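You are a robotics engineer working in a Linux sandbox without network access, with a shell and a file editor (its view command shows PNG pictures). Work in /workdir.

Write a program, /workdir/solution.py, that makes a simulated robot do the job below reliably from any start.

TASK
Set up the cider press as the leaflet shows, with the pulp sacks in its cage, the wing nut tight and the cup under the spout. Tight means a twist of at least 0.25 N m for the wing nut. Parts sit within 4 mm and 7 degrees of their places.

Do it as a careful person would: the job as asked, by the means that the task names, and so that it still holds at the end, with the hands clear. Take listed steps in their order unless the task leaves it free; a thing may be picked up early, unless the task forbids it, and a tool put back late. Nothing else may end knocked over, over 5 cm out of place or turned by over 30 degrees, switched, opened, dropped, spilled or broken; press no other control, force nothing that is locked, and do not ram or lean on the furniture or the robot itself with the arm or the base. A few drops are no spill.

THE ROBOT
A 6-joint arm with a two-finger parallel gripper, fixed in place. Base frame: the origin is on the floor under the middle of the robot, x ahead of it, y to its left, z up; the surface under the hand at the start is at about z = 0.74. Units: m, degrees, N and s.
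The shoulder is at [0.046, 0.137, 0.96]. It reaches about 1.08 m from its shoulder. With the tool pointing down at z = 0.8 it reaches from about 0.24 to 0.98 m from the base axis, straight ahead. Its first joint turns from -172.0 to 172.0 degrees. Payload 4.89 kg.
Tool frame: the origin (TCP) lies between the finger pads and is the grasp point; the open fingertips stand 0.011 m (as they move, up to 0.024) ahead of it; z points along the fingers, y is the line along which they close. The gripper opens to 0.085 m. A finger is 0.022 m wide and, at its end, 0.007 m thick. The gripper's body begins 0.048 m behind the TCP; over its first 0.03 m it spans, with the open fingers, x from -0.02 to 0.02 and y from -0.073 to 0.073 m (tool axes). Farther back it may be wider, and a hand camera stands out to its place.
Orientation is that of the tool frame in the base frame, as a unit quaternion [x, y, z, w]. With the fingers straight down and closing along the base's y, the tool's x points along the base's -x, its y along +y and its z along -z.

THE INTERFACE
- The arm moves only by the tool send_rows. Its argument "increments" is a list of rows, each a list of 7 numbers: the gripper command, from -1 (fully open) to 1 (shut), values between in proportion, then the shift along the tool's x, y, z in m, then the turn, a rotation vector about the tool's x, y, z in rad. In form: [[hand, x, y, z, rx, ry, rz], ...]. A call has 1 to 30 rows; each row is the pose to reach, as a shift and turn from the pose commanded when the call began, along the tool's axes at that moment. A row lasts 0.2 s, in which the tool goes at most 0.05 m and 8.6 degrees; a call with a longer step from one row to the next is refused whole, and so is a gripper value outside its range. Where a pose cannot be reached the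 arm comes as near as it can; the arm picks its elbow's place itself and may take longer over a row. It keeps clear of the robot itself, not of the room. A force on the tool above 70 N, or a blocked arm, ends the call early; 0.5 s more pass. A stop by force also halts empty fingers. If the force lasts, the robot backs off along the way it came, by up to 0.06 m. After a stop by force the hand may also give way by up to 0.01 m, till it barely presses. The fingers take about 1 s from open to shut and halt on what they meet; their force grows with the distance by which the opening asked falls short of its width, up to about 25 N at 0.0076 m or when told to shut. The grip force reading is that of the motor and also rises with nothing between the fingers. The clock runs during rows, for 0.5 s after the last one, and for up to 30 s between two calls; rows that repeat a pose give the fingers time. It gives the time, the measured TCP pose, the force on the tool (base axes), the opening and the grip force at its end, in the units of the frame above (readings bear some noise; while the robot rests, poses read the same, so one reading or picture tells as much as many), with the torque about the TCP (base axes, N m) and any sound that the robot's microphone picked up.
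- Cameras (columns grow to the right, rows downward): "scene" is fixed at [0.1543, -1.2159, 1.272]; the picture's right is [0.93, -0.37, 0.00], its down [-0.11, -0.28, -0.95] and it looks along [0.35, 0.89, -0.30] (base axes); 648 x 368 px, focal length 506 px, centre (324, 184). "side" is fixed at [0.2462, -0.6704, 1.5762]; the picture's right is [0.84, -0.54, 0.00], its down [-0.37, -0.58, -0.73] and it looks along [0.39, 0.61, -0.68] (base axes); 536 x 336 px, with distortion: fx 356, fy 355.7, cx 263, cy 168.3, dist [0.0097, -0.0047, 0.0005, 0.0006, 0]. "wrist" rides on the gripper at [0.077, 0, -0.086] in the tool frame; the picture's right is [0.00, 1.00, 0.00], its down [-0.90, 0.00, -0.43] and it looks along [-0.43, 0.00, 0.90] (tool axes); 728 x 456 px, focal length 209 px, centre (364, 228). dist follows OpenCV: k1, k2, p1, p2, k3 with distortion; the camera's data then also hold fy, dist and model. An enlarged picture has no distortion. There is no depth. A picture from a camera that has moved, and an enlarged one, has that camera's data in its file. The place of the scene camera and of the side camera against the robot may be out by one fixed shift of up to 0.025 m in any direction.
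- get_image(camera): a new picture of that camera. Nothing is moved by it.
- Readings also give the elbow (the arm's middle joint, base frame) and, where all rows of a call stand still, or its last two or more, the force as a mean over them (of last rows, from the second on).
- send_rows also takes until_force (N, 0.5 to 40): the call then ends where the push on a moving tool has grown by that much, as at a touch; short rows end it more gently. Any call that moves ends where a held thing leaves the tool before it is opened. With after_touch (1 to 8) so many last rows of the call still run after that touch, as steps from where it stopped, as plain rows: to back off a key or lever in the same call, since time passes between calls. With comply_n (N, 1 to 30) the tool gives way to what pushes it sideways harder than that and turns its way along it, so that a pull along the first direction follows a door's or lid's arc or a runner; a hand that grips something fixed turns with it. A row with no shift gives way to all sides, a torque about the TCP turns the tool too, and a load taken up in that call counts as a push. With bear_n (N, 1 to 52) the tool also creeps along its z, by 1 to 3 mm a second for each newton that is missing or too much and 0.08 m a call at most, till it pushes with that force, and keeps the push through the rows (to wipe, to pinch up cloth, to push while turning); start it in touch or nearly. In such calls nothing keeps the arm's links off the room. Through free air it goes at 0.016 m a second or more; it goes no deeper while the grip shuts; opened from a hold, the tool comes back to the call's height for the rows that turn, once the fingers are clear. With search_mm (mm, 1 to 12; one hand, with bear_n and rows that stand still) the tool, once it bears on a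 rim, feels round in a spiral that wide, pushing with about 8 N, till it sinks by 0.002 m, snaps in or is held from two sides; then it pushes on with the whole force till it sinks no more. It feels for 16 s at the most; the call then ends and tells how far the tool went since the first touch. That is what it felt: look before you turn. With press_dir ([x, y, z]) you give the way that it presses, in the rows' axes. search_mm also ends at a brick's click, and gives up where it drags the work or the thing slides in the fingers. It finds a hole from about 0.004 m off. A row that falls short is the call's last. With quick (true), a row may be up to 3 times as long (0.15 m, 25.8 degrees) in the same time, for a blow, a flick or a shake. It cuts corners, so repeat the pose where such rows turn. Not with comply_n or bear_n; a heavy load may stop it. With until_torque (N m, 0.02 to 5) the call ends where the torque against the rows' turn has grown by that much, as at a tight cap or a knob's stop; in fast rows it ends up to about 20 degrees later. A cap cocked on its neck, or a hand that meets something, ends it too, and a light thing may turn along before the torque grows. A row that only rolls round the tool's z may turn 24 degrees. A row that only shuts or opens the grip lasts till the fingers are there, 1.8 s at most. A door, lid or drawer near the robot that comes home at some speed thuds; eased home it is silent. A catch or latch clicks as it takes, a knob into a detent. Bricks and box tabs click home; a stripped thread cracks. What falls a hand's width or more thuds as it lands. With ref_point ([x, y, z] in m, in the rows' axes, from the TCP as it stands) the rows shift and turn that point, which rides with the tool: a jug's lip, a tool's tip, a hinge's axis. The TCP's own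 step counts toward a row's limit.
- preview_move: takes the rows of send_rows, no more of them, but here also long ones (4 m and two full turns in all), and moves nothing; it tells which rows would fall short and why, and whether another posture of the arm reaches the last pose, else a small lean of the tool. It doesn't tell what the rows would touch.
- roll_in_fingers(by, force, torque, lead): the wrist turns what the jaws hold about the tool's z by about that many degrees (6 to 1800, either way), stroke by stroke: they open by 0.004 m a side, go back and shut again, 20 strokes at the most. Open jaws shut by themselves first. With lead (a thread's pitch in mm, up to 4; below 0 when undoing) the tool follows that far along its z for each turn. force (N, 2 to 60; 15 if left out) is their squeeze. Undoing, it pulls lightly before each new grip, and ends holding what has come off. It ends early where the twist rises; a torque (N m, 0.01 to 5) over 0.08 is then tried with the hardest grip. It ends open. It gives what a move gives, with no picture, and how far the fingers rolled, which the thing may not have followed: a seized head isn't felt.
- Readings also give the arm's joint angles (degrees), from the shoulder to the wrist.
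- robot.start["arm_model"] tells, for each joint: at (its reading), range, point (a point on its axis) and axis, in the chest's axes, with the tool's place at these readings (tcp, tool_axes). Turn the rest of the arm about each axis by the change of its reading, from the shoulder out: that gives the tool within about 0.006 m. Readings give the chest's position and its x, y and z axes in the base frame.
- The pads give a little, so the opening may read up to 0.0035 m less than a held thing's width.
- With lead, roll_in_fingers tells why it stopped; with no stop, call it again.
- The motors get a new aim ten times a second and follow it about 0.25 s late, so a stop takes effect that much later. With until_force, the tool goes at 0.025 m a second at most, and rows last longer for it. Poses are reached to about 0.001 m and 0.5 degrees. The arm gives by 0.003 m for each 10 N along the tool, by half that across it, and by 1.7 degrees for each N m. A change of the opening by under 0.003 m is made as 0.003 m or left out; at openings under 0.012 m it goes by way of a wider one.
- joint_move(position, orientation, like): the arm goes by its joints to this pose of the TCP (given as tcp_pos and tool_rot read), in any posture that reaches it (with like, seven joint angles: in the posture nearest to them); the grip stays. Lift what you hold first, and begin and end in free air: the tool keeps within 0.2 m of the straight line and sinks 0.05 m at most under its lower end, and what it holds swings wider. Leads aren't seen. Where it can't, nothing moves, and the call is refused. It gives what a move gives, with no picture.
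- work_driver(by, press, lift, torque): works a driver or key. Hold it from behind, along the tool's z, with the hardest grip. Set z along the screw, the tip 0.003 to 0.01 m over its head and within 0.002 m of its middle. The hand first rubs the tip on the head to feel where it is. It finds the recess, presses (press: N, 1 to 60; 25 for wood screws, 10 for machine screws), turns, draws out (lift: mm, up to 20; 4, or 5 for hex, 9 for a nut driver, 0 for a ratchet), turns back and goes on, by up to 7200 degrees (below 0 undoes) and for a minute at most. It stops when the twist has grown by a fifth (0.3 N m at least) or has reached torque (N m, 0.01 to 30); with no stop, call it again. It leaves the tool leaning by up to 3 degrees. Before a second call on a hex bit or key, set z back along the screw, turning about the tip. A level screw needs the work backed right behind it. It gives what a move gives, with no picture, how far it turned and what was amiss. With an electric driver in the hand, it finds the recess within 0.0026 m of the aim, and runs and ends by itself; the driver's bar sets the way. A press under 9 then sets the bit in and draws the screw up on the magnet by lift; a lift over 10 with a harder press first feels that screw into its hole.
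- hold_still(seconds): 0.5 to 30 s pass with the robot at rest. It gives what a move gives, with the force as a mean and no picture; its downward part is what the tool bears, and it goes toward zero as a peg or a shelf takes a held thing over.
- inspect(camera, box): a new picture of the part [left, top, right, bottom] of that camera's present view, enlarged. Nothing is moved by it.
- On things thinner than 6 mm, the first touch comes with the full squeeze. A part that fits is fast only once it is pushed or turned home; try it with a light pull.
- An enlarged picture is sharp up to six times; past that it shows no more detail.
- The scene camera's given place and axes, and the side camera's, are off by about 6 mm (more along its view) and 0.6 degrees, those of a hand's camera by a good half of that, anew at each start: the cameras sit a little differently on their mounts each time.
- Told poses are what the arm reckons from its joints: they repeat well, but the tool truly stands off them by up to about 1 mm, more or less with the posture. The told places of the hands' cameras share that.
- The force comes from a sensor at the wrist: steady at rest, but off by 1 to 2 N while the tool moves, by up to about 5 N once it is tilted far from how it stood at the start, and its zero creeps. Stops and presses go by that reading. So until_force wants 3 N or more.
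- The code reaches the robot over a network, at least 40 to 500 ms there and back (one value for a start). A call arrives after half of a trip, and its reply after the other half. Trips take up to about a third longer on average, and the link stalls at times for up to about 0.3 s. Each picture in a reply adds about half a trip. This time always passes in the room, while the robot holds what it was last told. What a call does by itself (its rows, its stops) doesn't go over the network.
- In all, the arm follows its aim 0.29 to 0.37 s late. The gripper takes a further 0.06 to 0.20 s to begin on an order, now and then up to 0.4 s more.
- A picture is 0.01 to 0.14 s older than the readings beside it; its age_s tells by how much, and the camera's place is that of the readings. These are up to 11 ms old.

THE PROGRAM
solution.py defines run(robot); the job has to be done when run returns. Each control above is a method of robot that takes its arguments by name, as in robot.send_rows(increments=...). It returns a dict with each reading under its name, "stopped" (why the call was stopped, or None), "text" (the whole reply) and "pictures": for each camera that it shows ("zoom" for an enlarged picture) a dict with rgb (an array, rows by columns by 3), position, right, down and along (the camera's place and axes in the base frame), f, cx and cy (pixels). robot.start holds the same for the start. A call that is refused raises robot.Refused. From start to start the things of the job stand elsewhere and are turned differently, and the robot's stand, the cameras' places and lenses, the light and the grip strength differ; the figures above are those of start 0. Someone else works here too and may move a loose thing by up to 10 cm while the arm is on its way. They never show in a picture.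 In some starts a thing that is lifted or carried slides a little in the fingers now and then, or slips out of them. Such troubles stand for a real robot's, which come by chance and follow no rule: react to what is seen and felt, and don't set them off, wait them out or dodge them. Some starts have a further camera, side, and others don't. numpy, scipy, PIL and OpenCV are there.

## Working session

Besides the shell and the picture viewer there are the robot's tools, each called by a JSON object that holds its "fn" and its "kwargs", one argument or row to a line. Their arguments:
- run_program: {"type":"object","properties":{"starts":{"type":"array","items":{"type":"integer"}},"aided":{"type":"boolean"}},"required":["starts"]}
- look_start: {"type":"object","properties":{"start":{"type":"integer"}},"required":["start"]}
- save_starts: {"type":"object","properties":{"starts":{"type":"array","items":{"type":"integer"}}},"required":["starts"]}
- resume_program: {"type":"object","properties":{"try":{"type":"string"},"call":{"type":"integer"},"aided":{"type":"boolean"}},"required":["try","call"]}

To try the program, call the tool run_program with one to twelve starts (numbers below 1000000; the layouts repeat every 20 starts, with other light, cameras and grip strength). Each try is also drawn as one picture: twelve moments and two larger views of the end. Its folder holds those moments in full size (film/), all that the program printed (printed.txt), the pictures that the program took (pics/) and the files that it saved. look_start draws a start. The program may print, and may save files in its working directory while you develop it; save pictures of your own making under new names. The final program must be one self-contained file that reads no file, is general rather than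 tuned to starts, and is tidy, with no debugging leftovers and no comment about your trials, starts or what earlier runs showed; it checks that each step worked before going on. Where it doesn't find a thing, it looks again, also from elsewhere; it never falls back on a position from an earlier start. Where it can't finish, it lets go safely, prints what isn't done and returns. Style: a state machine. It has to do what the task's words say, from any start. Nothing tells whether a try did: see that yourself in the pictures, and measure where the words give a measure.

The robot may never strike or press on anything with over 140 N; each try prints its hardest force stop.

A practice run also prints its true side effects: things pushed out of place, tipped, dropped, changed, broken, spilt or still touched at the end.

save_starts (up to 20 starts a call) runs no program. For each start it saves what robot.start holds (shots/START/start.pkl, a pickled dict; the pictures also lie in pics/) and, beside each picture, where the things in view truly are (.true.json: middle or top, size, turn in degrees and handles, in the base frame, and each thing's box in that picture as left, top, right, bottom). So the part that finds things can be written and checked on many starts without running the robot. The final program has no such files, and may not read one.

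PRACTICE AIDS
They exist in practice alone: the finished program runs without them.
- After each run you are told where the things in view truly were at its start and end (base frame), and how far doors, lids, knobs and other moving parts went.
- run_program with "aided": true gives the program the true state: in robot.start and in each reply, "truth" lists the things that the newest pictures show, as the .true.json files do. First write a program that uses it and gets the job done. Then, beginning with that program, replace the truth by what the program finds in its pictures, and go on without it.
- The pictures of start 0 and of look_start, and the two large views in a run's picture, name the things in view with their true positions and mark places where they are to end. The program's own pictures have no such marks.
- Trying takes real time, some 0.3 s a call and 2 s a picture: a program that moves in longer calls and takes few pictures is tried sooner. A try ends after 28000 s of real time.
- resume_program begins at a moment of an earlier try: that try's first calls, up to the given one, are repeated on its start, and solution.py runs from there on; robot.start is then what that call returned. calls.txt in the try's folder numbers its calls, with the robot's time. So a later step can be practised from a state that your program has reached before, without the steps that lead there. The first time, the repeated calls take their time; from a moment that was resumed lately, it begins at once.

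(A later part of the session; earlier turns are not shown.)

{"fn": "run_program", "kwargs": {
  "starts": [22,23,26,7,28,9,30,31],
  "aided": true
}}

```text
start 22: the program ran to its end; ended at 45 s after 26 calls; force stops 0; side effects: none; picture: runs/007_start22/film.png
truly, at the start (base frame, m): cider press stand middle [0.611, 0.053, 0.863], turned -90.0 degrees; drain disc middle [0.685, -0.135, 0.764], turned -178.0 degrees; spindle sleeve middle [0.627, 0.234, 0.794], turned 168.0 degrees; low eyed cage half middle [0.725, 0.344, 0.802], turned -80.0 degrees; high eyed cage half middle [0.602, 0.39, 0.802], turned -90.0 degrees; cage pin middle [0.75, 0.208, 0.798], turned -90.0 degrees; apple pulp sack middle [0.422, 0.485, 0.781], turned -8.0 degrees; half moon plank middle [0.564, -0.162, 0.767], turned -90.0 degrees; pressing block middle [0.484, -0.162, 0.765], turned 0.0 degrees; cage pin middle [0.7, 0.208, 0.798], turned -90.0 degrees; apple pulp sack middle [0.449, 0.271, 0.785], turned -13.0 degrees; half moon plank middle [0.564, -0.328, 0.767], turned -90.0 degrees; pressing block middle [0.474, -0.417, 0.763], turned -42.0 degrees; thrust plate middle [0.73, -0.33, 0.763], turned -90.0 degrees; cider cup middle [0.575, 0.21, 0.776], turned -90.0 degrees; wing nut middle [0.64, -0.33, 0.768], turned -90.0 degrees
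truly, at the end (base frame, m): cider press stand middle [0.611, 0.053, 0.863], turned -90.0 degrees; drain disc middle [0.685, -0.135, 0.764], turned -178.0 degrees; spindle sleeve middle [0.627, 0.234, 0.794], turned 168.0 degrees; low eyed cage half middle [0.725, 0.344, 0.802], turned -80.0 degrees; high eyed cage half middle [0.602, 0.39, 0.802], turned -90.0 degrees; cage pin middle [0.75, 0.208, 0.798], turned -90.0 degrees; apple pulp sack middle [0.422, 0.485, 0.781], turned -8.0 degrees; half moon plank middle [0.564, -0.162, 0.767], turned -90.0 degrees; pressing block middle [0.484, -0.162, 0.765], turned 0.0 degrees; cage pin middle [0.7, 0.208, 0.798], turned -90.0 degrees; apple pulp sack middle [0.449, 0.271, 0.785], turned -13.0 degrees; half moon plank middle [0.564, -0.328, 0.767], turned -90.0 degrees; pressing block middle [0.474, -0.417, 0.763], turned -42.0 degrees; thrust plate middle [0.73, -0.33, 0.763], turned -90.0 degrees; cider cup middle [0.575, 0.21, 0.776], turned -90.0 degrees; wing nut middle [0.64, -0.33, 0.768], turned -90.0 degrees
[ 34.6  25.9  54.3  76.1 101.5 124.7] [34.6, 25.9, 0.0, 54.3, 76.1, 101.4, 124.6] 48

start 23: the program ran to its end; ended at 44 s after 26 calls; force stops 0; side effects: none; picture: runs/007_start23/film.png
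truly, at the start (base frame, m): cider press stand middle [0.6, 0.145, 0.863], turned -90.0 degrees; drain disc middle [0.705, -0.06, 0.764], turned -90.0 degrees; spindle sleeve middle [0.677, 0.451, 0.794], turned 23.0 degrees; low eyed cage half middle [0.763, 0.541, 0.8], turned 178.0 degrees; high eyed cage half middle [0.602, 0.49, 0.802], turned -90.0 degrees; cage pin middle [0.75, 0.308, 0.798], turned -90.0 degrees; apple pulp sack middle [0.47, 0.554, 0.787], turned 57.0 degrees; half moon plank middle [0.564, -0.062, 0.767], turned -90.0 degrees; pressing block middle [0.484, -0.062, 0.765], turned 0.0 degrees; cage pin middle [0.7, 0.308, 0.798], turned -90.0 degrees; apple pulp sack middle [0.477, 0.321, 0.787], turned -80.0 degrees; half moon plank middle [0.552, -0.27, 0.767], turned 69.0 degrees; pressing block middle [0.424, -0.134, 0.753], turned 18.0 degrees; thrust plate middle [0.73, -0.23, 0.763], turned -90.0 degrees; cider cup middle [0.575, 0.31, 0.776], turned -90.0 degrees; wing nut middle [0.638, -0.274, 0.768], turned -85.0 degrees
truly, at the end (base frame, m): cider press stand middle [0.6, 0.145, 0.863], turned -90.0 degrees; drain disc middle [0.705, -0.06, 0.764], turned -90.0 degrees; spindle sleeve middle [0.677, 0.451, 0.794], turned 23.0 degrees; low eyed cage half middle [0.763, 0.541, 0.8], turned 178.0 degrees; high eyed cage half middle [0.602, 0.49, 0.802], turned -90.0 degrees; cage pin middle [0.75, 0.308, 0.798], turned -90.0 degrees; apple pulp sack middle [0.47, 0.554, 0.787], turned 57.0 degrees; half moon plank middle [0.564, -0.062, 0.767], turned -90.0 degrees; pressing block middle [0.484, -0.062, 0.765], turned 0.0 degrees; cage pin middle [0.7, 0.308, 0.798], turned -90.0 degrees; apple pulp sack middle [0.477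, 0.321, 0.787], turned -80.0 degrees; half moon plank middle [0.552, -0.27, 0.767], turned 69.0 degrees; pressing block middle [0.424, -0.134, 0.753], turned 18.0 degrees; thrust plate middle [0.73, -0.23, 0.763], turned -90.0 degrees; cider cup middle [0.575, 0.31, 0.776], turned -90.0 degrees; wing nut middle [0.638, -0.274, 0.768], turned -85.0 degrees
[ 41.1  38.2  34.1  66.8 101.2 131.8] [41.1, 38.2, 0.0, 34.1, 66.8, 101.2, 131.9] 48

start 26: the program ran to its end; ended at 48 s after 26 calls; force stops 0; side effects: none; picture: runs/007_start26/film.png
truly, at the start (base frame, m): cider press stand middle [0.62, 0.152, 0.863], turned -90.0 degrees; drain disc middle [0.705, -0.06, 0.764], turned -90.0 degrees; spindle sleeve middle [0.481, 0.392, 0.794], turned 177.0 degrees; low eyed cage half middle [0.719, 0.49, 0.802], turned -90.0 degrees; high eyed cage half middle [0.602, 0.49, 0.802], turned -90.0 degrees; cage pin middle [0.75, 0.308, 0.798], turned -90.0 degrees; apple pulp sack middle [0.406, 0.522, 0.775], turned -93.0 degrees; half moon plank middle [0.564, -0.062, 0.767], turned -90.0 degrees; pressing block middle [0.484, -0.062, 0.765], turned 0.0 degrees; cage pin middle [0.7, 0.308, 0.798], turned -90.0 degrees; apple pulp sack middle [0.473, 0.317, 0.787], turned -30.0 degrees; half moon plank middle [0.564, -0.228, 0.767], turned -90.0 degrees; pressing block middle [0.386, -0.179, 0.753], turned -100.0 degrees; thrust plate middle [0.738, -0.317, 0.761], turned -100.0 degrees; cider cup middle [0.586, 0.327, 0.776], turned 59.0 degrees; wing nut middle [0.64, -0.23, 0.768], turned -90.0 degrees
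truly, at the end (base frame, m): cider press stand middle [0.62, 0.152, 0.863], turned -90.0 degrees; drain disc middle [0.705, -0.06, 0.764], turned -90.0 degrees; spindle sleeve middle [0.481, 0.392, 0.794], turned 177.0 degrees; low eyed cage half middle [0.719, 0.49, 0.802], turned -90.0 degrees; high eyed cage half middle [0.602, 0.49, 0.802], turned -90.0 degrees; cage pin middle [0.75, 0.308, 0.798], turned -90.0 degrees; apple pulp sack middle [0.406, 0.522, 0.775], turned -93.0 degrees; half moon plank middle [0.564, -0.062, 0.767], turned -90.0 degrees; pressing block middle [0.484, -0.062, 0.765], turned 0.0 degrees; cage pin middle [0.7, 0.308, 0.798], turned -90.0 degrees; apple pulp sack middle [0.473, 0.317, 0.787], turned -30.0 degrees; half moon plank middle [0.564, -0.228, 0.767], turned -90.0 degrees; pressing block middle [0.386, -0.179, 0.753], turned -100.0 degrees; thrust plate middle [0.738, -0.317, 0.761], turned -100.0 degrees; cider cup middle [0.586, 0.327, 0.776], turned 59.0 degrees; wing nut middle [0.64, -0.23, 0.768], turned -90.0 degrees
[ 40.4  42.3  27.   64.  100.7 130.4] [40.4, 42.4, 0.0, 26.9, 63.9, 100.7, 130.4] 49

start 7: the program ran to its end; ended at 44 s after 26 calls; force stops 0; side effects: none; picture: runs/007_start7/film.png
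truly, at the start (base frame, m): cider press stand middle [0.65, 0.045, 0.863], turned -90.0 degrees; drain disc middle [0.755, -0.16, 0.764], turned -90.0 degrees; spindle sleeve middle [0.787, 0.26, 0.794], turned -102.0 degrees; low eyed cage half middle [0.769, 0.39, 0.802], turned -90.0 degrees; high eyed cage half middle [0.652, 0.39, 0.802], turned -90.0 degrees; cage pin middle [0.799, 0.208, 0.798], turned -90.0 degrees; apple pulp sack middle [0.437, 0.39, 0.775], turned -11.0 degrees; half moon plank middle [0.614, -0.162, 0.767], turned -90.0 degrees; pressing block middle [0.534, -0.162, 0.765], turned 0.0 degrees; cage pin middle [0.749, 0.208, 0.798], turned -90.0 degrees; apple pulp sack middle [0.484, 0.218, 0.783], turned -160.0 degrees; half moon plank middle [0.61, -0.379, 0.767], turned 83.0 degrees; pressing block middle [0.453, -0.25, 0.753], turned 107.0 degrees; thrust plate middle [0.78, -0.33, 0.763], turned -90.0 degrees; cider cup middle [0.625, 0.21, 0.776], turned -90.0 degrees; wing nut middle [0.69, -0.33, 0.768], turned -90.0 degrees
truly, at the end (base frame, m): cider press stand middle [0.65, 0.045, 0.863], turned -90.0 degrees; drain disc middle [0.755, -0.16, 0.764], turned -90.0 degrees; spindle sleeve middle [0.787, 0.26, 0.794], turned -102.0 degrees; low eyed cage half middle [0.769, 0.39, 0.802], turned -90.0 degrees; high eyed cage half middle [0.652, 0.39, 0.802], turned -90.0 degrees; cage pin middle [0.799, 0.208, 0.798], turned -90.0 degrees; apple pulp sack middle [0.437, 0.39, 0.775], turned -11.0 degrees; half moon plank middle [0.614, -0.162, 0.767], turned -90.0 degrees; pressing block middle [0.534, -0.162, 0.765], turned 0.0 degrees; cage pin middle [0.749, 0.208, 0.798], turned -90.0 degrees; apple pulp sack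 middle [0.484, 0.218, 0.783], turned -160.0 degrees; half moon plank middle [0.61, -0.379, 0.767], turned 83.0 degrees; pressing block middle [0.453, -0.25, 0.753], turned 107.0 degrees; thrust plate middle [0.78, -0.33, 0.763], turned -90.0 degrees; cider cup middle [0.625, 0.21, 0.776], turned -90.0 degrees; wing nut middle [0.69, -0.33, 0.768], turned -90.0 degrees
[ 32.3  29.6  48.9  75.1 102.  122.3] [32.3, 29.6, 0.0, 48.8, 75.0, 102.0, 122.3] 46

start 28: the program ran to its end; ended at 47 s after 26 calls; force stops 0; side effects: none; picture: runs/007_start28/film.png
truly, at the start (base frame, m): cider press stand middle [0.602, -0.001, 0.863], turned -89.0 degrees; drain disc middle [0.705, -0.21, 0.764], turned -90.0 degrees; spindle sleeve middle [0.671, 0.218, 0.794], turned -83.0 degrees; low eyed cage half middle [0.719, 0.34, 0.802], turned -90.0 degrees; high eyed cage half middle [0.602, 0.34, 0.802], turned -90.0 degrees; cage pin middle [0.749, 0.158, 0.798], turned -90.0 degrees; apple pulp sack middle [0.475, 0.421, 0.787], turned 13.0 degrees; half moon plank middle [0.564, -0.212, 0.767], turned -90.0 degrees; pressing block middle [0.484, -0.212, 0.765], turned 0.0 degrees; cage pin middle [0.699, 0.158, 0.798], turned -90.0 degrees; apple pulp sack middle [0.43, 0.23, 0.783], turned -27.0 degrees; half moon plank middle [0.561, -0.362, 0.767], turned 98.0 degrees; pressing block middle [0.492, -0.351, 0.765], turned 176.0 degrees; thrust plate middle [0.73, -0.38, 0.763], turned -90.0 degrees; cider cup middle [0.589, 0.172, 0.776], turned 70.0 degrees; wing nut middle [0.644, -0.338, 0.768], turned -71.0 degrees
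truly, at the end (base frame, m): cider press stand middle [0.602, -0.001, 0.863], turned -89.0 degrees; drain disc middle [0.705, -0.21, 0.764], turned -90.0 degrees; spindle sleeve middle [0.671, 0.218, 0.794], turned -83.0 degrees; low eyed cage half middle [0.719, 0.34, 0.802], turned -90.0 degrees; high eyed cage half middle [0.602, 0.34, 0.802], turned -90.0 degrees; cage pin middle [0.749, 0.158, 0.798], turned -90.0 degrees; apple pulp sack middle [0.475, 0.421, 0.787], turned 13.0 degrees; half moon plank middle [0.564, -0.212, 0.767], turned -90.0 degrees; pressing block middle [0.484, -0.212, 0.765], turned 0.0 degrees; cage pin middle [0.699, 0.158, 0.798], turned -90.0 degrees; apple pulp sack middle [0.43, 0.23, 0.783], turned -27.0 degrees; half moon plank middle [0.561, -0.362, 0.767], turned 98.0 degrees; pressing block middle [0.492, -0.351, 0.765], turned 176.0 degrees; thrust plate middle [0.73, -0.38, 0.763], turned -90.0 degrees; cider cup middle [0.589, 0.172, 0.776], turned 70.0 degrees; wing nut middle [0.644, -0.338, 0.768], turned -71.0 degrees
[ 31.1  19.2  64.1  79.8 101.8 121.5] [31.1, 19.2, 0.0, 64.1, 79.7, 101.8, 121.5] 49

start 9: the program ran to its end; ended at 42 s after 26 calls; force stops 0; side effects: none; picture: runs/007_start9/film.png
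truly, at the start (base frame, m): cider press stand middle [0.65, 0.095, 0.863], turned -90.0 degrees; drain disc middle [0.755, -0.11, 0.764], turned -90.0 degrees; spindle sleeve middle [0.763, 0.309, 0.794], turned 10.0 degrees; low eyed cage half middle [0.775, 0.432, 0.802], turned -93.0 degrees; high eyed cage half middle [0.658, 0.437, 0.802], turned -93.0 degrees; cage pin middle [0.797, 0.249, 0.798], turned -93.0 degrees; apple pulp sack middle [0.473, 0.565, 0.763], turned -116.0 degrees; half moon plank middle [0.614, -0.112, 0.767], turned -90.0 degrees; pressing block middle [0.534, -0.112, 0.765], turned 0.0 degrees; cage pin middle [0.747, 0.251, 0.798], turned -93.0 degrees; apple pulp sack middle [0.548, 0.325, 0.787], turned -93.0 degrees; half moon plank middle [0.614, -0.278, 0.767], turned -90.0 degrees; pressing block middle [0.44, -0.216, 0.753], turned -18.0 degrees; thrust plate middle [0.772, -0.244, 0.763], turned -111.0 degrees; cider cup middle [0.677, 0.289, 0.776], turned -23.0 degrees; wing nut middle [0.69, -0.28, 0.768], turned -90.0 degrees
truly, at the end (base frame, m): cider press stand middle [0.65, 0.095, 0.863], turned -90.0 degrees; drain disc middle [0.755, -0.11, 0.764], turned -90.0 degrees; spindle sleeve middle [0.763, 0.309, 0.794], turned 10.0 degrees; low eyed cage half middle [0.775, 0.432, 0.802], turned -93.0 degrees; high eyed cage half middle [0.658, 0.437, 0.802], turned -93.0 degrees; cage pin middle [0.797, 0.249, 0.798], turned -93.0 degrees; apple pulp sack middle [0.473, 0.565, 0.763], turned -116.0 degrees; half moon plank middle [0.614, -0.112, 0.767], turned -90.0 degrees; pressing block middle [0.534, -0.112, 0.765], turned 0.0 degrees; cage pin middle [0.747, 0.251, 0.798], turned -93.0 degrees; apple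 pulp sack middle [0.548, 0.325, 0.787], turned -93.0 degrees; half moon plank middle [0.614, -0.278, 0.767], turned -90.0 degrees; pressing block middle [0.44, -0.216, 0.753], turned -18.0 degrees; thrust plate middle [0.772, -0.244, 0.763], turned -111.0 degrees; cider cup middle [0.677, 0.289, 0.776], turned -23.0 degrees; wing nut middle [0.69, -0.28, 0.768], turned -90.0 degrees
[ 35.7  36.5  37.5  69.9 101.7 125.8] [35.6, 36.5, 0.0, 37.4, 69.9, 101.7, 125.8] 45

start 30: the program ran to its end; ended at 43 s after 26 calls; force stops 0; side effects: none; picture: runs/007_start30/film.png
truly, at the start (base frame, m): cider press stand middle [0.711, 0.001, 0.863], turned -91.0 degrees; drain disc middle [0.805, -0.21, 0.764], turned -90.0 degrees; spindle sleeve middle [0.799, 0.221, 0.794], turned -4.0 degrees; low eyed cage half middle [0.819, 0.34, 0.802], turned -90.0 degrees; high eyed cage half middle [0.702, 0.34, 0.802], turned -90.0 degrees; cage pin middle [0.85, 0.158, 0.798], turned -90.0 degrees; apple pulp sack middle [0.511, 0.357, 0.78], turned 11.0 degrees; half moon plank middle [0.664, -0.212, 0.767], turned -90.0 degrees; pressing block middle [0.584, -0.212, 0.765], turned 0.0 degrees; cage pin middle [0.8, 0.158, 0.798], turned -90.0 degrees; apple pulp sack middle [0.567, 0.222, 0.787], turned -45.0 degrees; half moon plank middle [0.664, -0.378, 0.767], turned -90.0 degrees; pressing block middle [0.491, -0.346, 0.753], turned 28.0 degrees; thrust plate middle [0.83, -0.38, 0.763], turned -90.0 degrees; cider cup middle [0.719, 0.147, 0.776], turned -87.0 degrees; wing nut middle [0.74, -0.38, 0.768], turned -90.0 degrees
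truly, at the end (base frame, m): cider press stand middle [0.711, 0.001, 0.863], turned -91.0 degrees; drain disc middle [0.805, -0.21, 0.764], turned -90.0 degrees; spindle sleeve middle [0.799, 0.221, 0.794], turned -4.0 degrees; low eyed cage half middle [0.819, 0.34, 0.802], turned -90.0 degrees; high eyed cage half middle [0.702, 0.34, 0.802], turned -90.0 degrees; cage pin middle [0.85, 0.158, 0.798], turned -90.0 degrees; apple pulp sack middle [0.511, 0.357, 0.78], turned 11.0 degrees; half moon plank middle [0.664, -0.212, 0.767], turned -90.0 degrees; pressing block middle [0.584, -0.212, 0.765], turned 0.0 degrees; cage pin middle [0.8, 0.158, 0.798], turned -90.0 degrees; apple pulp sack middle [0.567, 0.222, 0.787], turned -45.0 degrees; half moon plank middle [0.664, -0.378, 0.767], turned -90.0 degrees; pressing block middle [0.491, -0.346, 0.753], turned 28.0 degrees; thrust plate middle [0.83, -0.38, 0.763], turned -90.0 degrees; cider cup middle [0.719, 0.147, 0.776], turned -87.0 degrees; wing nut middle [0.74, -0.38, 0.768], turned -90.0 degrees
[ 26.6  32.8  43.9  74.5 101.9 116.6] [26.6, 32.9, 0.0, 43.9, 74.5, 101.9, 116.6] 45

start 31: the program ran to its end; ended at 53 s after 26 calls; force stops 0; side effects: none; picture: runs/007_start31/film.png
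truly, at the start (base frame, m): cider press stand middle [0.6, 0.145, 0.863], turned -90.0 degrees; drain disc middle [0.705, -0.06, 0.764], turned -90.0 degrees; spindle sleeve middle [0.728, 0.352, 0.794], turned -15.0 degrees; low eyed cage half middle [0.719, 0.49, 0.802], turned -90.0 degrees; high eyed cage half middle [0.608, 0.536, 0.802], turned -92.0 degrees; cage pin middle [0.75, 0.308, 0.798], turned -90.0 degrees; apple pulp sack middle [0.463, 0.536, 0.787], turned 128.0 degrees; half moon plank middle [0.564, -0.062, 0.767], turned -90.0 degrees; pressing block middle [0.484, -0.062, 0.765], turned 0.0 degrees; cage pin middle [0.7, 0.308, 0.798], turned -90.0 degrees; apple pulp sack middle [0.497, 0.373, 0.787], turned -90.0 degrees; half moon plank middle [0.564, -0.228, 0.767], turned -90.0 degrees; pressing block middle [0.385, -0.118, 0.753], turned -88.0 degrees; thrust plate middle [0.731, -0.28, 0.763], turned -65.0 degrees; cider cup middle [0.575, 0.31, 0.776], turned -90.0 degrees; wing nut middle [0.64, -0.23, 0.768], turned -90.0 degrees
truly, at the end (base frame, m): cider press stand middle [0.6, 0.145, 0.863], turned -90.0 degrees; drain disc middle [0.705, -0.06, 0.764], turned -90.0 degrees; spindle sleeve middle [0.728, 0.352, 0.794], turned -15.0 degrees; low eyed cage half middle [0.719, 0.49, 0.802], turned -90.0 degrees; high eyed cage half middle [0.608, 0.536, 0.802], turned -92.0 degrees; cage pin middle [0.75, 0.308, 0.798], turned -90.0 degrees; apple pulp sack middle [0.463, 0.536, 0.787], turned 128.0 degrees; half moon plank middle [0.564, -0.062, 0.767], turned -90.0 degrees; pressing block middle [0.484, -0.062, 0.765], turned 0.0 degrees; cage pin middle [0.7, 0.308, 0.798], turned -90.0 degrees; apple pulp sack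 middle [0.497, 0.373, 0.787], turned -90.0 degrees; half moon plank middle [0.564, -0.228, 0.767], turned -90.0 degrees; pressing block middle [0.385, -0.118, 0.753], turned -88.0 degrees; thrust plate middle [0.731, -0.28, 0.763], turned -65.0 degrees; cider cup middle [0.575, 0.31, 0.776], turned -90.0 degrees; wing nut middle [0.64, -0.23, 0.768], turned -90.0 degrees
[ 41.1  37.7  35.2  67.6 100.9 131.3] [41.1, 37.6, 0.0, 35.3, 67.7, 101.0, 131.3] 53
```

{"fn": "run_program", "kwargs": {
  "starts": [32,33,34,36,37,38,39],
  "aided": true
}}

```text
start 32: the program ran to its end; ended at 41 s after 26 calls; force stops 0; side effects: none; picture: runs/008_start32/film.png
truly, at the start (base frame, m): cider press stand middle [0.614, 0.101, 0.863], turned -93.0 degrees; drain disc middle [0.705, -0.11, 0.764], turned -90.0 degrees; spindle sleeve middle [0.715, 0.328, 0.794], turned 175.0 degrees; low eyed cage half middle [0.717, 0.458, 0.802], turned -87.0 degrees; high eyed cage half middle [0.601, 0.452, 0.802], turned -87.0 degrees; cage pin middle [0.757, 0.278, 0.798], turned -87.0 degrees; apple pulp sack middle [0.466, 0.551, 0.787], turned -35.0 degrees; half moon plank middle [0.564, -0.112, 0.767], turned -90.0 degrees; pressing block middle [0.484, -0.112, 0.765], turned 0.0 degrees; cage pin middle [0.707, 0.275, 0.798], turned -87.0 degrees; apple pulp sack middle [0.481, 0.291, 0.787], turned 178.0 degrees; half moon plank middle [0.564, -0.278, 0.767], turned -90.0 degrees; pressing block middle [0.412, -0.336, 0.753], turned -153.0 degrees; thrust plate middle [0.73, -0.28, 0.763], turned -90.0 degrees; cider cup middle [0.598, 0.301, 0.776], turned 177.0 degrees; wing nut middle [0.64, -0.28, 0.768], turned -90.0 degrees
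truly, at the end (base frame, m): cider press stand middle [0.614, 0.101, 0.863], turned -93.0 degrees; drain disc middle [0.705, -0.11, 0.764], turned -90.0 degrees; spindle sleeve middle [0.715, 0.328, 0.794], turned 175.0 degrees; low eyed cage half middle [0.717, 0.458, 0.802], turned -87.0 degrees; high eyed cage half middle [0.601, 0.452, 0.802], turned -87.0 degrees; cage pin middle [0.757, 0.278, 0.798], turned -87.0 degrees; apple pulp sack middle [0.466, 0.551, 0.787], turned -35.0 degrees; half moon plank middle [0.564, -0.112, 0.767], turned -90.0 degrees; pressing block middle [0.484, -0.112, 0.765], turned 0.0 degrees; cage pin middle [0.707, 0.275, 0.798], turned -87.0 degrees; apple pulp sack middle [0.481, 0.291, 0.787], turned 178.0 degrees; half moon plank middle [0.564, -0.278, 0.767], turned -90.0 degrees; pressing block middle [0.412, -0.336, 0.753], turned -153.0 degrees; thrust plate middle [0.73, -0.28, 0.763], turned -90.0 degrees; cider cup middle [0.598, 0.301, 0.776], turned 177.0 degrees; wing nut middle [0.64, -0.28, 0.768], turned -90.0 degrees
[ 37.5  33.1  42.5  70.8 101.  128.1] [37.5, 33.1, 0.0, 42.7, 70.9, 101.1, 128.2] 42

start 33: the program ran to its end; ended at 41 s after 26 calls; force stops 0; side effects: none; picture: runs/008_start33/film.png
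truly, at the start (base frame, m): cider press stand middle [0.75, -0.005, 0.863], turned -90.0 degrees; drain disc middle [0.832, -0.191, 0.764], turned 5.0 degrees; spindle sleeve middle [0.672, 0.243, 0.794], turned -179.0 degrees; low eyed cage half middle [0.869, 0.34, 0.802], turned -90.0 degrees; high eyed cage half middle [0.752, 0.34, 0.802], turned -90.0 degrees; cage pin middle [0.9, 0.158, 0.798], turned -90.0 degrees; apple pulp sack middle [0.569, 0.398, 0.775], turned -58.0 degrees; half moon plank middle [0.714, -0.212, 0.767], turned -90.0 degrees; pressing block middle [0.634, -0.212, 0.765], turned 0.0 degrees; cage pin middle [0.849, 0.158, 0.798], turned -90.0 degrees; apple pulp sack middle [0.577, 0.179, 0.782], turned -156.0 degrees; half moon plank middle [0.714, -0.378, 0.767], turned -90.0 degrees; pressing block middle [0.556, -0.349, 0.753], turned -131.0 degrees; thrust plate middle [0.876, -0.462, 0.762], turned -53.0 degrees; cider cup middle [0.724, 0.176, 0.776], turned -159.0 degrees; wing nut middle [0.779, -0.33, 0.768], turned 86.0 degrees
truly, at the end (base frame, m): cider press stand middle [0.75, -0.005, 0.863], turned -90.0 degrees; drain disc middle [0.832, -0.191, 0.764], turned 5.0 degrees; spindle sleeve middle [0.672, 0.243, 0.794], turned -179.0 degrees; low eyed cage half middle [0.869, 0.34, 0.802], turned -90.0 degrees; high eyed cage half middle [0.752, 0.34, 0.802], turned -90.0 degrees; cage pin middle [0.9, 0.158, 0.798], turned -90.0 degrees; apple pulp sack middle [0.569, 0.398, 0.775], turned -58.0 degrees; half moon plank middle [0.714, -0.212, 0.767], turned -90.0 degrees; pressing block middle [0.634, -0.212, 0.765], turned 0.0 degrees; cage pin middle [0.849, 0.158, 0.798], turned -90.0 degrees; apple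 pulp sack middle [0.577, 0.179, 0.782], turned -156.0 degrees; half moon plank middle [0.714, -0.378, 0.767], turned -90.0 degrees; pressing block middle [0.556, -0.349, 0.753], turned -131.0 degrees; thrust plate middle [0.876, -0.462, 0.762], turned -53.0 degrees; cider cup middle [0.724, 0.176, 0.776], turned -159.0 degrees; wing nut middle [0.779, -0.33, 0.768], turned 86.0 degrees
[ 24.8  39.   34.   70.9 102.1 114.7] [24.8, 38.9, 0.0, 34.1, 71.0, 102.2, 114.7] 42

start 34: the program ran to its end; ended at 48 s after 26 calls; force stops 0; side effects: none; picture: runs/008_start34/film.png
truly, at the start (base frame, m): cider press stand middle [0.7, 0.145, 0.863], turned -90.0 degrees; drain disc middle [0.791, -0.053, 0.764], turned -173.0 degrees; spindle sleeve middle [0.812, 0.35, 0.794], turned 65.0 degrees; low eyed cage half middle [0.821, 0.528, 0.802], turned 75.0 degrees; high eyed cage half middle [0.673, 0.547, 0.802], turned -93.0 degrees; cage pin middle [0.851, 0.297, 0.798], turned -89.0 degrees; apple pulp sack middle [0.516, 0.501, 0.775], turned -87.0 degrees; half moon plank middle [0.664, -0.062, 0.767], turned -90.0 degrees; pressing block middle [0.584, -0.062, 0.765], turned 0.0 degrees; cage pin middle [0.801, 0.297, 0.798], turned -89.0 degrees; apple pulp sack middle [0.537, 0.33, 0.783], turned -124.0 degrees; half moon plank middle [0.654, -0.28, 0.767], turned 67.0 degrees; pressing block middle [0.54, -0.226, 0.753], turned 179.0 degrees; thrust plate middle [0.831, -0.183, 0.763], turned 176.0 degrees; cider cup middle [0.749, 0.358, 0.776], turned 14.0 degrees; wing nut middle [0.74, -0.23, 0.768], turned -90.0 degrees
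truly, at the end (base frame, m): cider press stand middle [0.7, 0.145, 0.863], turned -90.0 degrees; drain disc middle [0.791, -0.053, 0.764], turned -173.0 degrees; spindle sleeve middle [0.812, 0.35, 0.794], turned 65.0 degrees; low eyed cage half middle [0.821, 0.528, 0.802], turned 75.0 degrees; high eyed cage half middle [0.673, 0.547, 0.802], turned -93.0 degrees; cage pin middle [0.851, 0.297, 0.798], turned -89.0 degrees; apple pulp sack middle [0.516, 0.501, 0.775], turned -87.0 degrees; half moon plank middle [0.664, -0.062, 0.767], turned -90.0 degrees; pressing block middle [0.584, -0.062, 0.765], turned 0.0 degrees; cage pin middle [0.801, 0.297, 0.798], turned -89.0 degrees; apple pulp sack middle [0.537, 0.33, 0.783], turned -124.0 degrees; half moon plank middle [0.654, -0.28, 0.767], turned 67.0 degrees; pressing block middle [0.54, -0.226, 0.753], turned 179.0 degrees; thrust plate middle [0.831, -0.183, 0.763], turned 176.0 degrees; cider cup middle [0.749, 0.358, 0.776], turned 14.0 degrees; wing nut middle [0.74, -0.23, 0.768], turned -90.0 degrees
[ 37.5  41.1  35.8  88.  106.5 128.3] [37.5, 41.0, 0.0, 35.9, 88.2, 106.5, 128.2] 47

start 36: the program ran to its end; ended at 47 s after 26 calls; force stops 0; side effects: none; picture: runs/008_start36/film.png
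truly, at the start (base frame, m): cider press stand middle [0.7, -0.005, 0.863], turned -90.0 degrees; drain disc middle [0.779, -0.222, 0.764], turned 94.0 degrees; spindle sleeve middle [0.763, 0.206, 0.794], turned -67.0 degrees; low eyed cage half middle [0.812, 0.353, 0.802], turned -88.0 degrees; high eyed cage half middle [0.695, 0.348, 0.802], turned -88.0 degrees; cage pin middle [0.85, 0.173, 0.798], turned -88.0 degrees; apple pulp sack middle [0.521, 0.438, 0.783], turned -32.0 degrees; half moon plank middle [0.664, -0.212, 0.767], turned -90.0 degrees; pressing block middle [0.584, -0.212, 0.765], turned 0.0 degrees; cage pin middle [0.8, 0.171, 0.798], turned -88.0 degrees; apple pulp sack middle [0.578, 0.194, 0.787], turned -110.0 degrees; half moon plank middle [0.664, -0.378, 0.767], turned -90.0 degrees; pressing block middle [0.544, -0.41, 0.753], turned 180.0 degrees; thrust plate middle [0.828, -0.409, 0.763], turned 110.0 degrees; cider cup middle [0.689, 0.207, 0.776], turned -81.0 degrees; wing nut middle [0.74, -0.38, 0.768], turned -90.0 degrees
truly, at the end (base frame, m): cider press stand middle [0.7, -0.005, 0.863], turned -90.0 degrees; drain disc middle [0.779, -0.222, 0.764], turned 94.0 degrees; spindle sleeve middle [0.763, 0.206, 0.794], turned -67.0 degrees; low eyed cage half middle [0.812, 0.353, 0.802], turned -88.0 degrees; high eyed cage half middle [0.695, 0.348, 0.802], turned -88.0 degrees; cage pin middle [0.85, 0.173, 0.798], turned -88.0 degrees; apple pulp sack middle [0.521, 0.438, 0.783], turned -32.0 degrees; half moon plank middle [0.664, -0.212, 0.767], turned -90.0 degrees; pressing block middle [0.584, -0.212, 0.765], turned 0.0 degrees; cage pin middle [0.8, 0.171, 0.798], turned -88.0 degrees; apple pulp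 sack middle [0.578, 0.194, 0.787], turned -110.0 degrees; half moon plank middle [0.664, -0.378, 0.767], turned -90.0 degrees; pressing block middle [0.544, -0.41, 0.753], turned 180.0 degrees; thrust plate middle [0.828, -0.409, 0.763], turned 110.0 degrees; cider cup middle [0.689, 0.207, 0.776], turned -81.0 degrees; wing nut middle [0.74, -0.38, 0.768], turned -90.0 degrees
[ 26.7  30.9  46.8  75.2 102.1 116.7] [26.7, 30.8, 0.0, 47.0, 75.3, 102.1, 116.7] 45

start 37: the program ran to its end; ended at 45 s after 26 calls; force stops 0; side effects: none; picture: runs/008_start37/film.png
truly, at the start (base frame, m): cider press stand middle [0.603, 0.046, 0.863], turned -88.0 degrees; drain disc middle [0.705, -0.16, 0.764], turned -90.0 degrees; spindle sleeve middle [0.66, 0.251, 0.794], turned 1.0 degrees; low eyed cage half middle [0.719, 0.39, 0.802], turned -90.0 degrees; high eyed cage half middle [0.602, 0.39, 0.802], turned -90.0 degrees; cage pin middle [0.75, 0.208, 0.798], turned -90.0 degrees; apple pulp sack middle [0.412, 0.443, 0.775], turned -21.0 degrees; half moon plank middle [0.564, -0.162, 0.767], turned -90.0 degrees; pressing block middle [0.484, -0.162, 0.765], turned 0.0 degrees; cage pin middle [0.7, 0.208, 0.798], turned -90.0 degrees; apple pulp sack middle [0.405, 0.268, 0.763], turned -99.0 degrees; half moon plank middle [0.514, -0.32, 0.767], turned 56.0 degrees; pressing block middle [0.401, -0.352, 0.753], turned 147.0 degrees; thrust plate middle [0.729, -0.301, 0.763], turned -100.0 degrees; cider cup middle [0.575, 0.21, 0.776], turned -90.0 degrees; wing nut middle [0.63, -0.384, 0.768], turned 93.0 degrees
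truly, at the end (base frame, m): cider press stand middle [0.603, 0.046, 0.863], turned -88.0 degrees; drain disc middle [0.705, -0.16, 0.764], turned -90.0 degrees; spindle sleeve middle [0.66, 0.251, 0.794], turned 1.0 degrees; low eyed cage half middle [0.719, 0.39, 0.802], turned -90.0 degrees; high eyed cage half middle [0.602, 0.39, 0.802], turned -90.0 degrees; cage pin middle [0.75, 0.208, 0.798], turned -90.0 degrees; apple pulp sack middle [0.412, 0.443, 0.775], turned -21.0 degrees; half moon plank middle [0.564, -0.162, 0.767], turned -90.0 degrees; pressing block middle [0.484, -0.162, 0.765], turned 0.0 degrees; cage pin middle [0.7, 0.208, 0.798], turned -90.0 degrees; apple pulp sack middle [0.405, 0.268, 0.763], turned -99.0 degrees; half moon plank middle [0.514, -0.32, 0.767], turned 56.0 degrees; pressing block middle [0.401, -0.352, 0.753], turned 147.0 degrees; thrust plate middle [0.729, -0.301, 0.763], turned -100.0 degrees; cider cup middle [0.575, 0.21, 0.776], turned -90.0 degrees; wing nut middle [0.63, -0.384, 0.768], turned 93.0 degrees
[ 34.7  24.1  56.8  77.  101.9 125. ] [34.7, 24.1, 0.0, 56.8, 77.0, 101.8, 124.9] 45

start 38: the program ran to its end; ended at 43 s after 26 calls; force stops 0; side effects: none; picture: runs/008_start38/film.png
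truly, at the start (base frame, m): cider press stand middle [0.7, -0.005, 0.863], turned -90.0 degrees; drain disc middle [0.805, -0.21, 0.764], turned -90.0 degrees; spindle sleeve middle [0.778, 0.204, 0.794], turned 42.0 degrees; low eyed cage half middle [0.819, 0.34, 0.802], turned -90.0 degrees; high eyed cage half middle [0.68, 0.397, 0.802], turned 99.0 degrees; cage pin middle [0.85, 0.158, 0.798], turned -90.0 degrees; apple pulp sack middle [0.498, 0.462, 0.763], turned 56.0 degrees; half moon plank middle [0.664, -0.212, 0.767], turned -90.0 degrees; pressing block middle [0.584, -0.212, 0.765], turned 0.0 degrees; cage pin middle [0.799, 0.158, 0.798], turned -90.0 degrees; apple pulp sack middle [0.542, 0.177, 0.784], turned -29.0 degrees; half moon plank middle [0.655, -0.353, 0.767], turned -90.0 degrees; pressing block middle [0.511, -0.317, 0.753], turned 113.0 degrees; thrust plate middle [0.83, -0.38, 0.763], turned -90.0 degrees; cider cup middle [0.675, 0.16, 0.776], turned -90.0 degrees; wing nut middle [0.74, -0.38, 0.768], turned -90.0 degrees
truly, at the end (base frame, m): cider press stand middle [0.7, -0.005, 0.863], turned -90.0 degrees; drain disc middle [0.805, -0.21, 0.764], turned -90.0 degrees; spindle sleeve middle [0.778, 0.204, 0.794], turned 42.0 degrees; low eyed cage half middle [0.819, 0.34, 0.802], turned -90.0 degrees; high eyed cage half middle [0.68, 0.397, 0.802], turned 99.0 degrees; cage pin middle [0.85, 0.158, 0.798], turned -90.0 degrees; apple pulp sack middle [0.498, 0.462, 0.763], turned 56.0 degrees; half moon plank middle [0.664, -0.212, 0.767], turned -90.0 degrees; pressing block middle [0.584, -0.212, 0.765], turned 0.0 degrees; cage pin middle [0.799, 0.158, 0.798], turned -90.0 degrees; apple pulp sack middle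 [0.542, 0.177, 0.784], turned -29.0 degrees; half moon plank middle [0.655, -0.353, 0.767], turned -90.0 degrees; pressing block middle [0.511, -0.317, 0.753], turned 113.0 degrees; thrust plate middle [0.83, -0.38, 0.763], turned -90.0 degrees; cider cup middle [0.675, 0.16, 0.776], turned -90.0 degrees; wing nut middle [0.74, -0.38, 0.768], turned -90.0 degrees
[ 26.7  30.9  46.8  75.3 102.  116.9] [26.6, 30.9, 0.0, 46.8, 75.2, 102.0, 116.9] 42

start 39: the program ran to its end; ended at 43 s after 26 calls; force stops 0; side effects: none; picture: runs/008_start39/film.png
truly, at the start (base frame, m): cider press stand middle [0.627, 0.001, 0.863], turned -90.0 degrees; drain disc middle [0.705, -0.21, 0.764], turned -90.0 degrees; spindle sleeve middle [0.716, 0.198, 0.794], turned 156.0 degrees; low eyed cage half middle [0.721, 0.392, 0.802], turned 83.0 degrees; high eyed cage half middle [0.582, 0.354, 0.802], turned 88.0 degrees; cage pin middle [0.749, 0.158, 0.798], turned -90.0 degrees; apple pulp sack middle [0.421, 0.369, 0.782], turned 2.0 degrees; half moon plank middle [0.564, -0.212, 0.767], turned -90.0 degrees; pressing block middle [0.484, -0.212, 0.765], turned 0.0 degrees; cage pin middle [0.699, 0.158, 0.798], turned -90.0 degrees; apple pulp sack middle [0.396, 0.204, 0.763], turned -67.0 degrees; half moon plank middle [0.569, -0.357, 0.767], turned 81.0 degrees; pressing block middle [0.394, -0.33, 0.753], turned -33.0 degrees; thrust plate middle [0.73, -0.38, 0.763], turned -90.0 degrees; cider cup middle [0.575, 0.16, 0.776], turned -90.0 degrees; wing nut middle [0.64, -0.38, 0.768], turned -90.0 degrees
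truly, at the end (base frame, m): cider press stand middle [0.627, 0.001, 0.863], turned -90.0 degrees; drain disc middle [0.705, -0.21, 0.764], turned -90.0 degrees; spindle sleeve middle [0.716, 0.198, 0.794], turned 156.0 degrees; low eyed cage half middle [0.721, 0.392, 0.802], turned 83.0 degrees; high eyed cage half middle [0.582, 0.354, 0.802], turned 88.0 degrees; cage pin middle [0.749, 0.158, 0.798], turned -90.0 degrees; apple pulp sack middle [0.421, 0.369, 0.782], turned 2.0 degrees; half moon plank middle [0.564, -0.212, 0.767], turned -90.0 degrees; pressing block middle [0.484, -0.212, 0.765], turned 0.0 degrees; cage pin middle [0.699, 0.158, 0.798], turned -90.0 degrees; apple pulp sack middle [0.396, 0.204, 0.763], turned -67.0 degrees; half moon plank middle [0.569, -0.357, 0.767], turned 81.0 degrees; pressing block middle [0.394, -0.33, 0.753], turned -33.0 degrees; thrust plate middle [0.73, -0.38, 0.763], turned -90.0 degrees; cider cup middle [0.575, 0.16, 0.776], turned -90.0 degrees; wing nut middle [0.64, -0.38, 0.768], turned -90.0 degrees
[ 29.8  22.1  59.7  78.6 101.6 120.2] [29.8, 22.2, 0.0, 59.6, 78.6, 101.6, 120.2] 45
```

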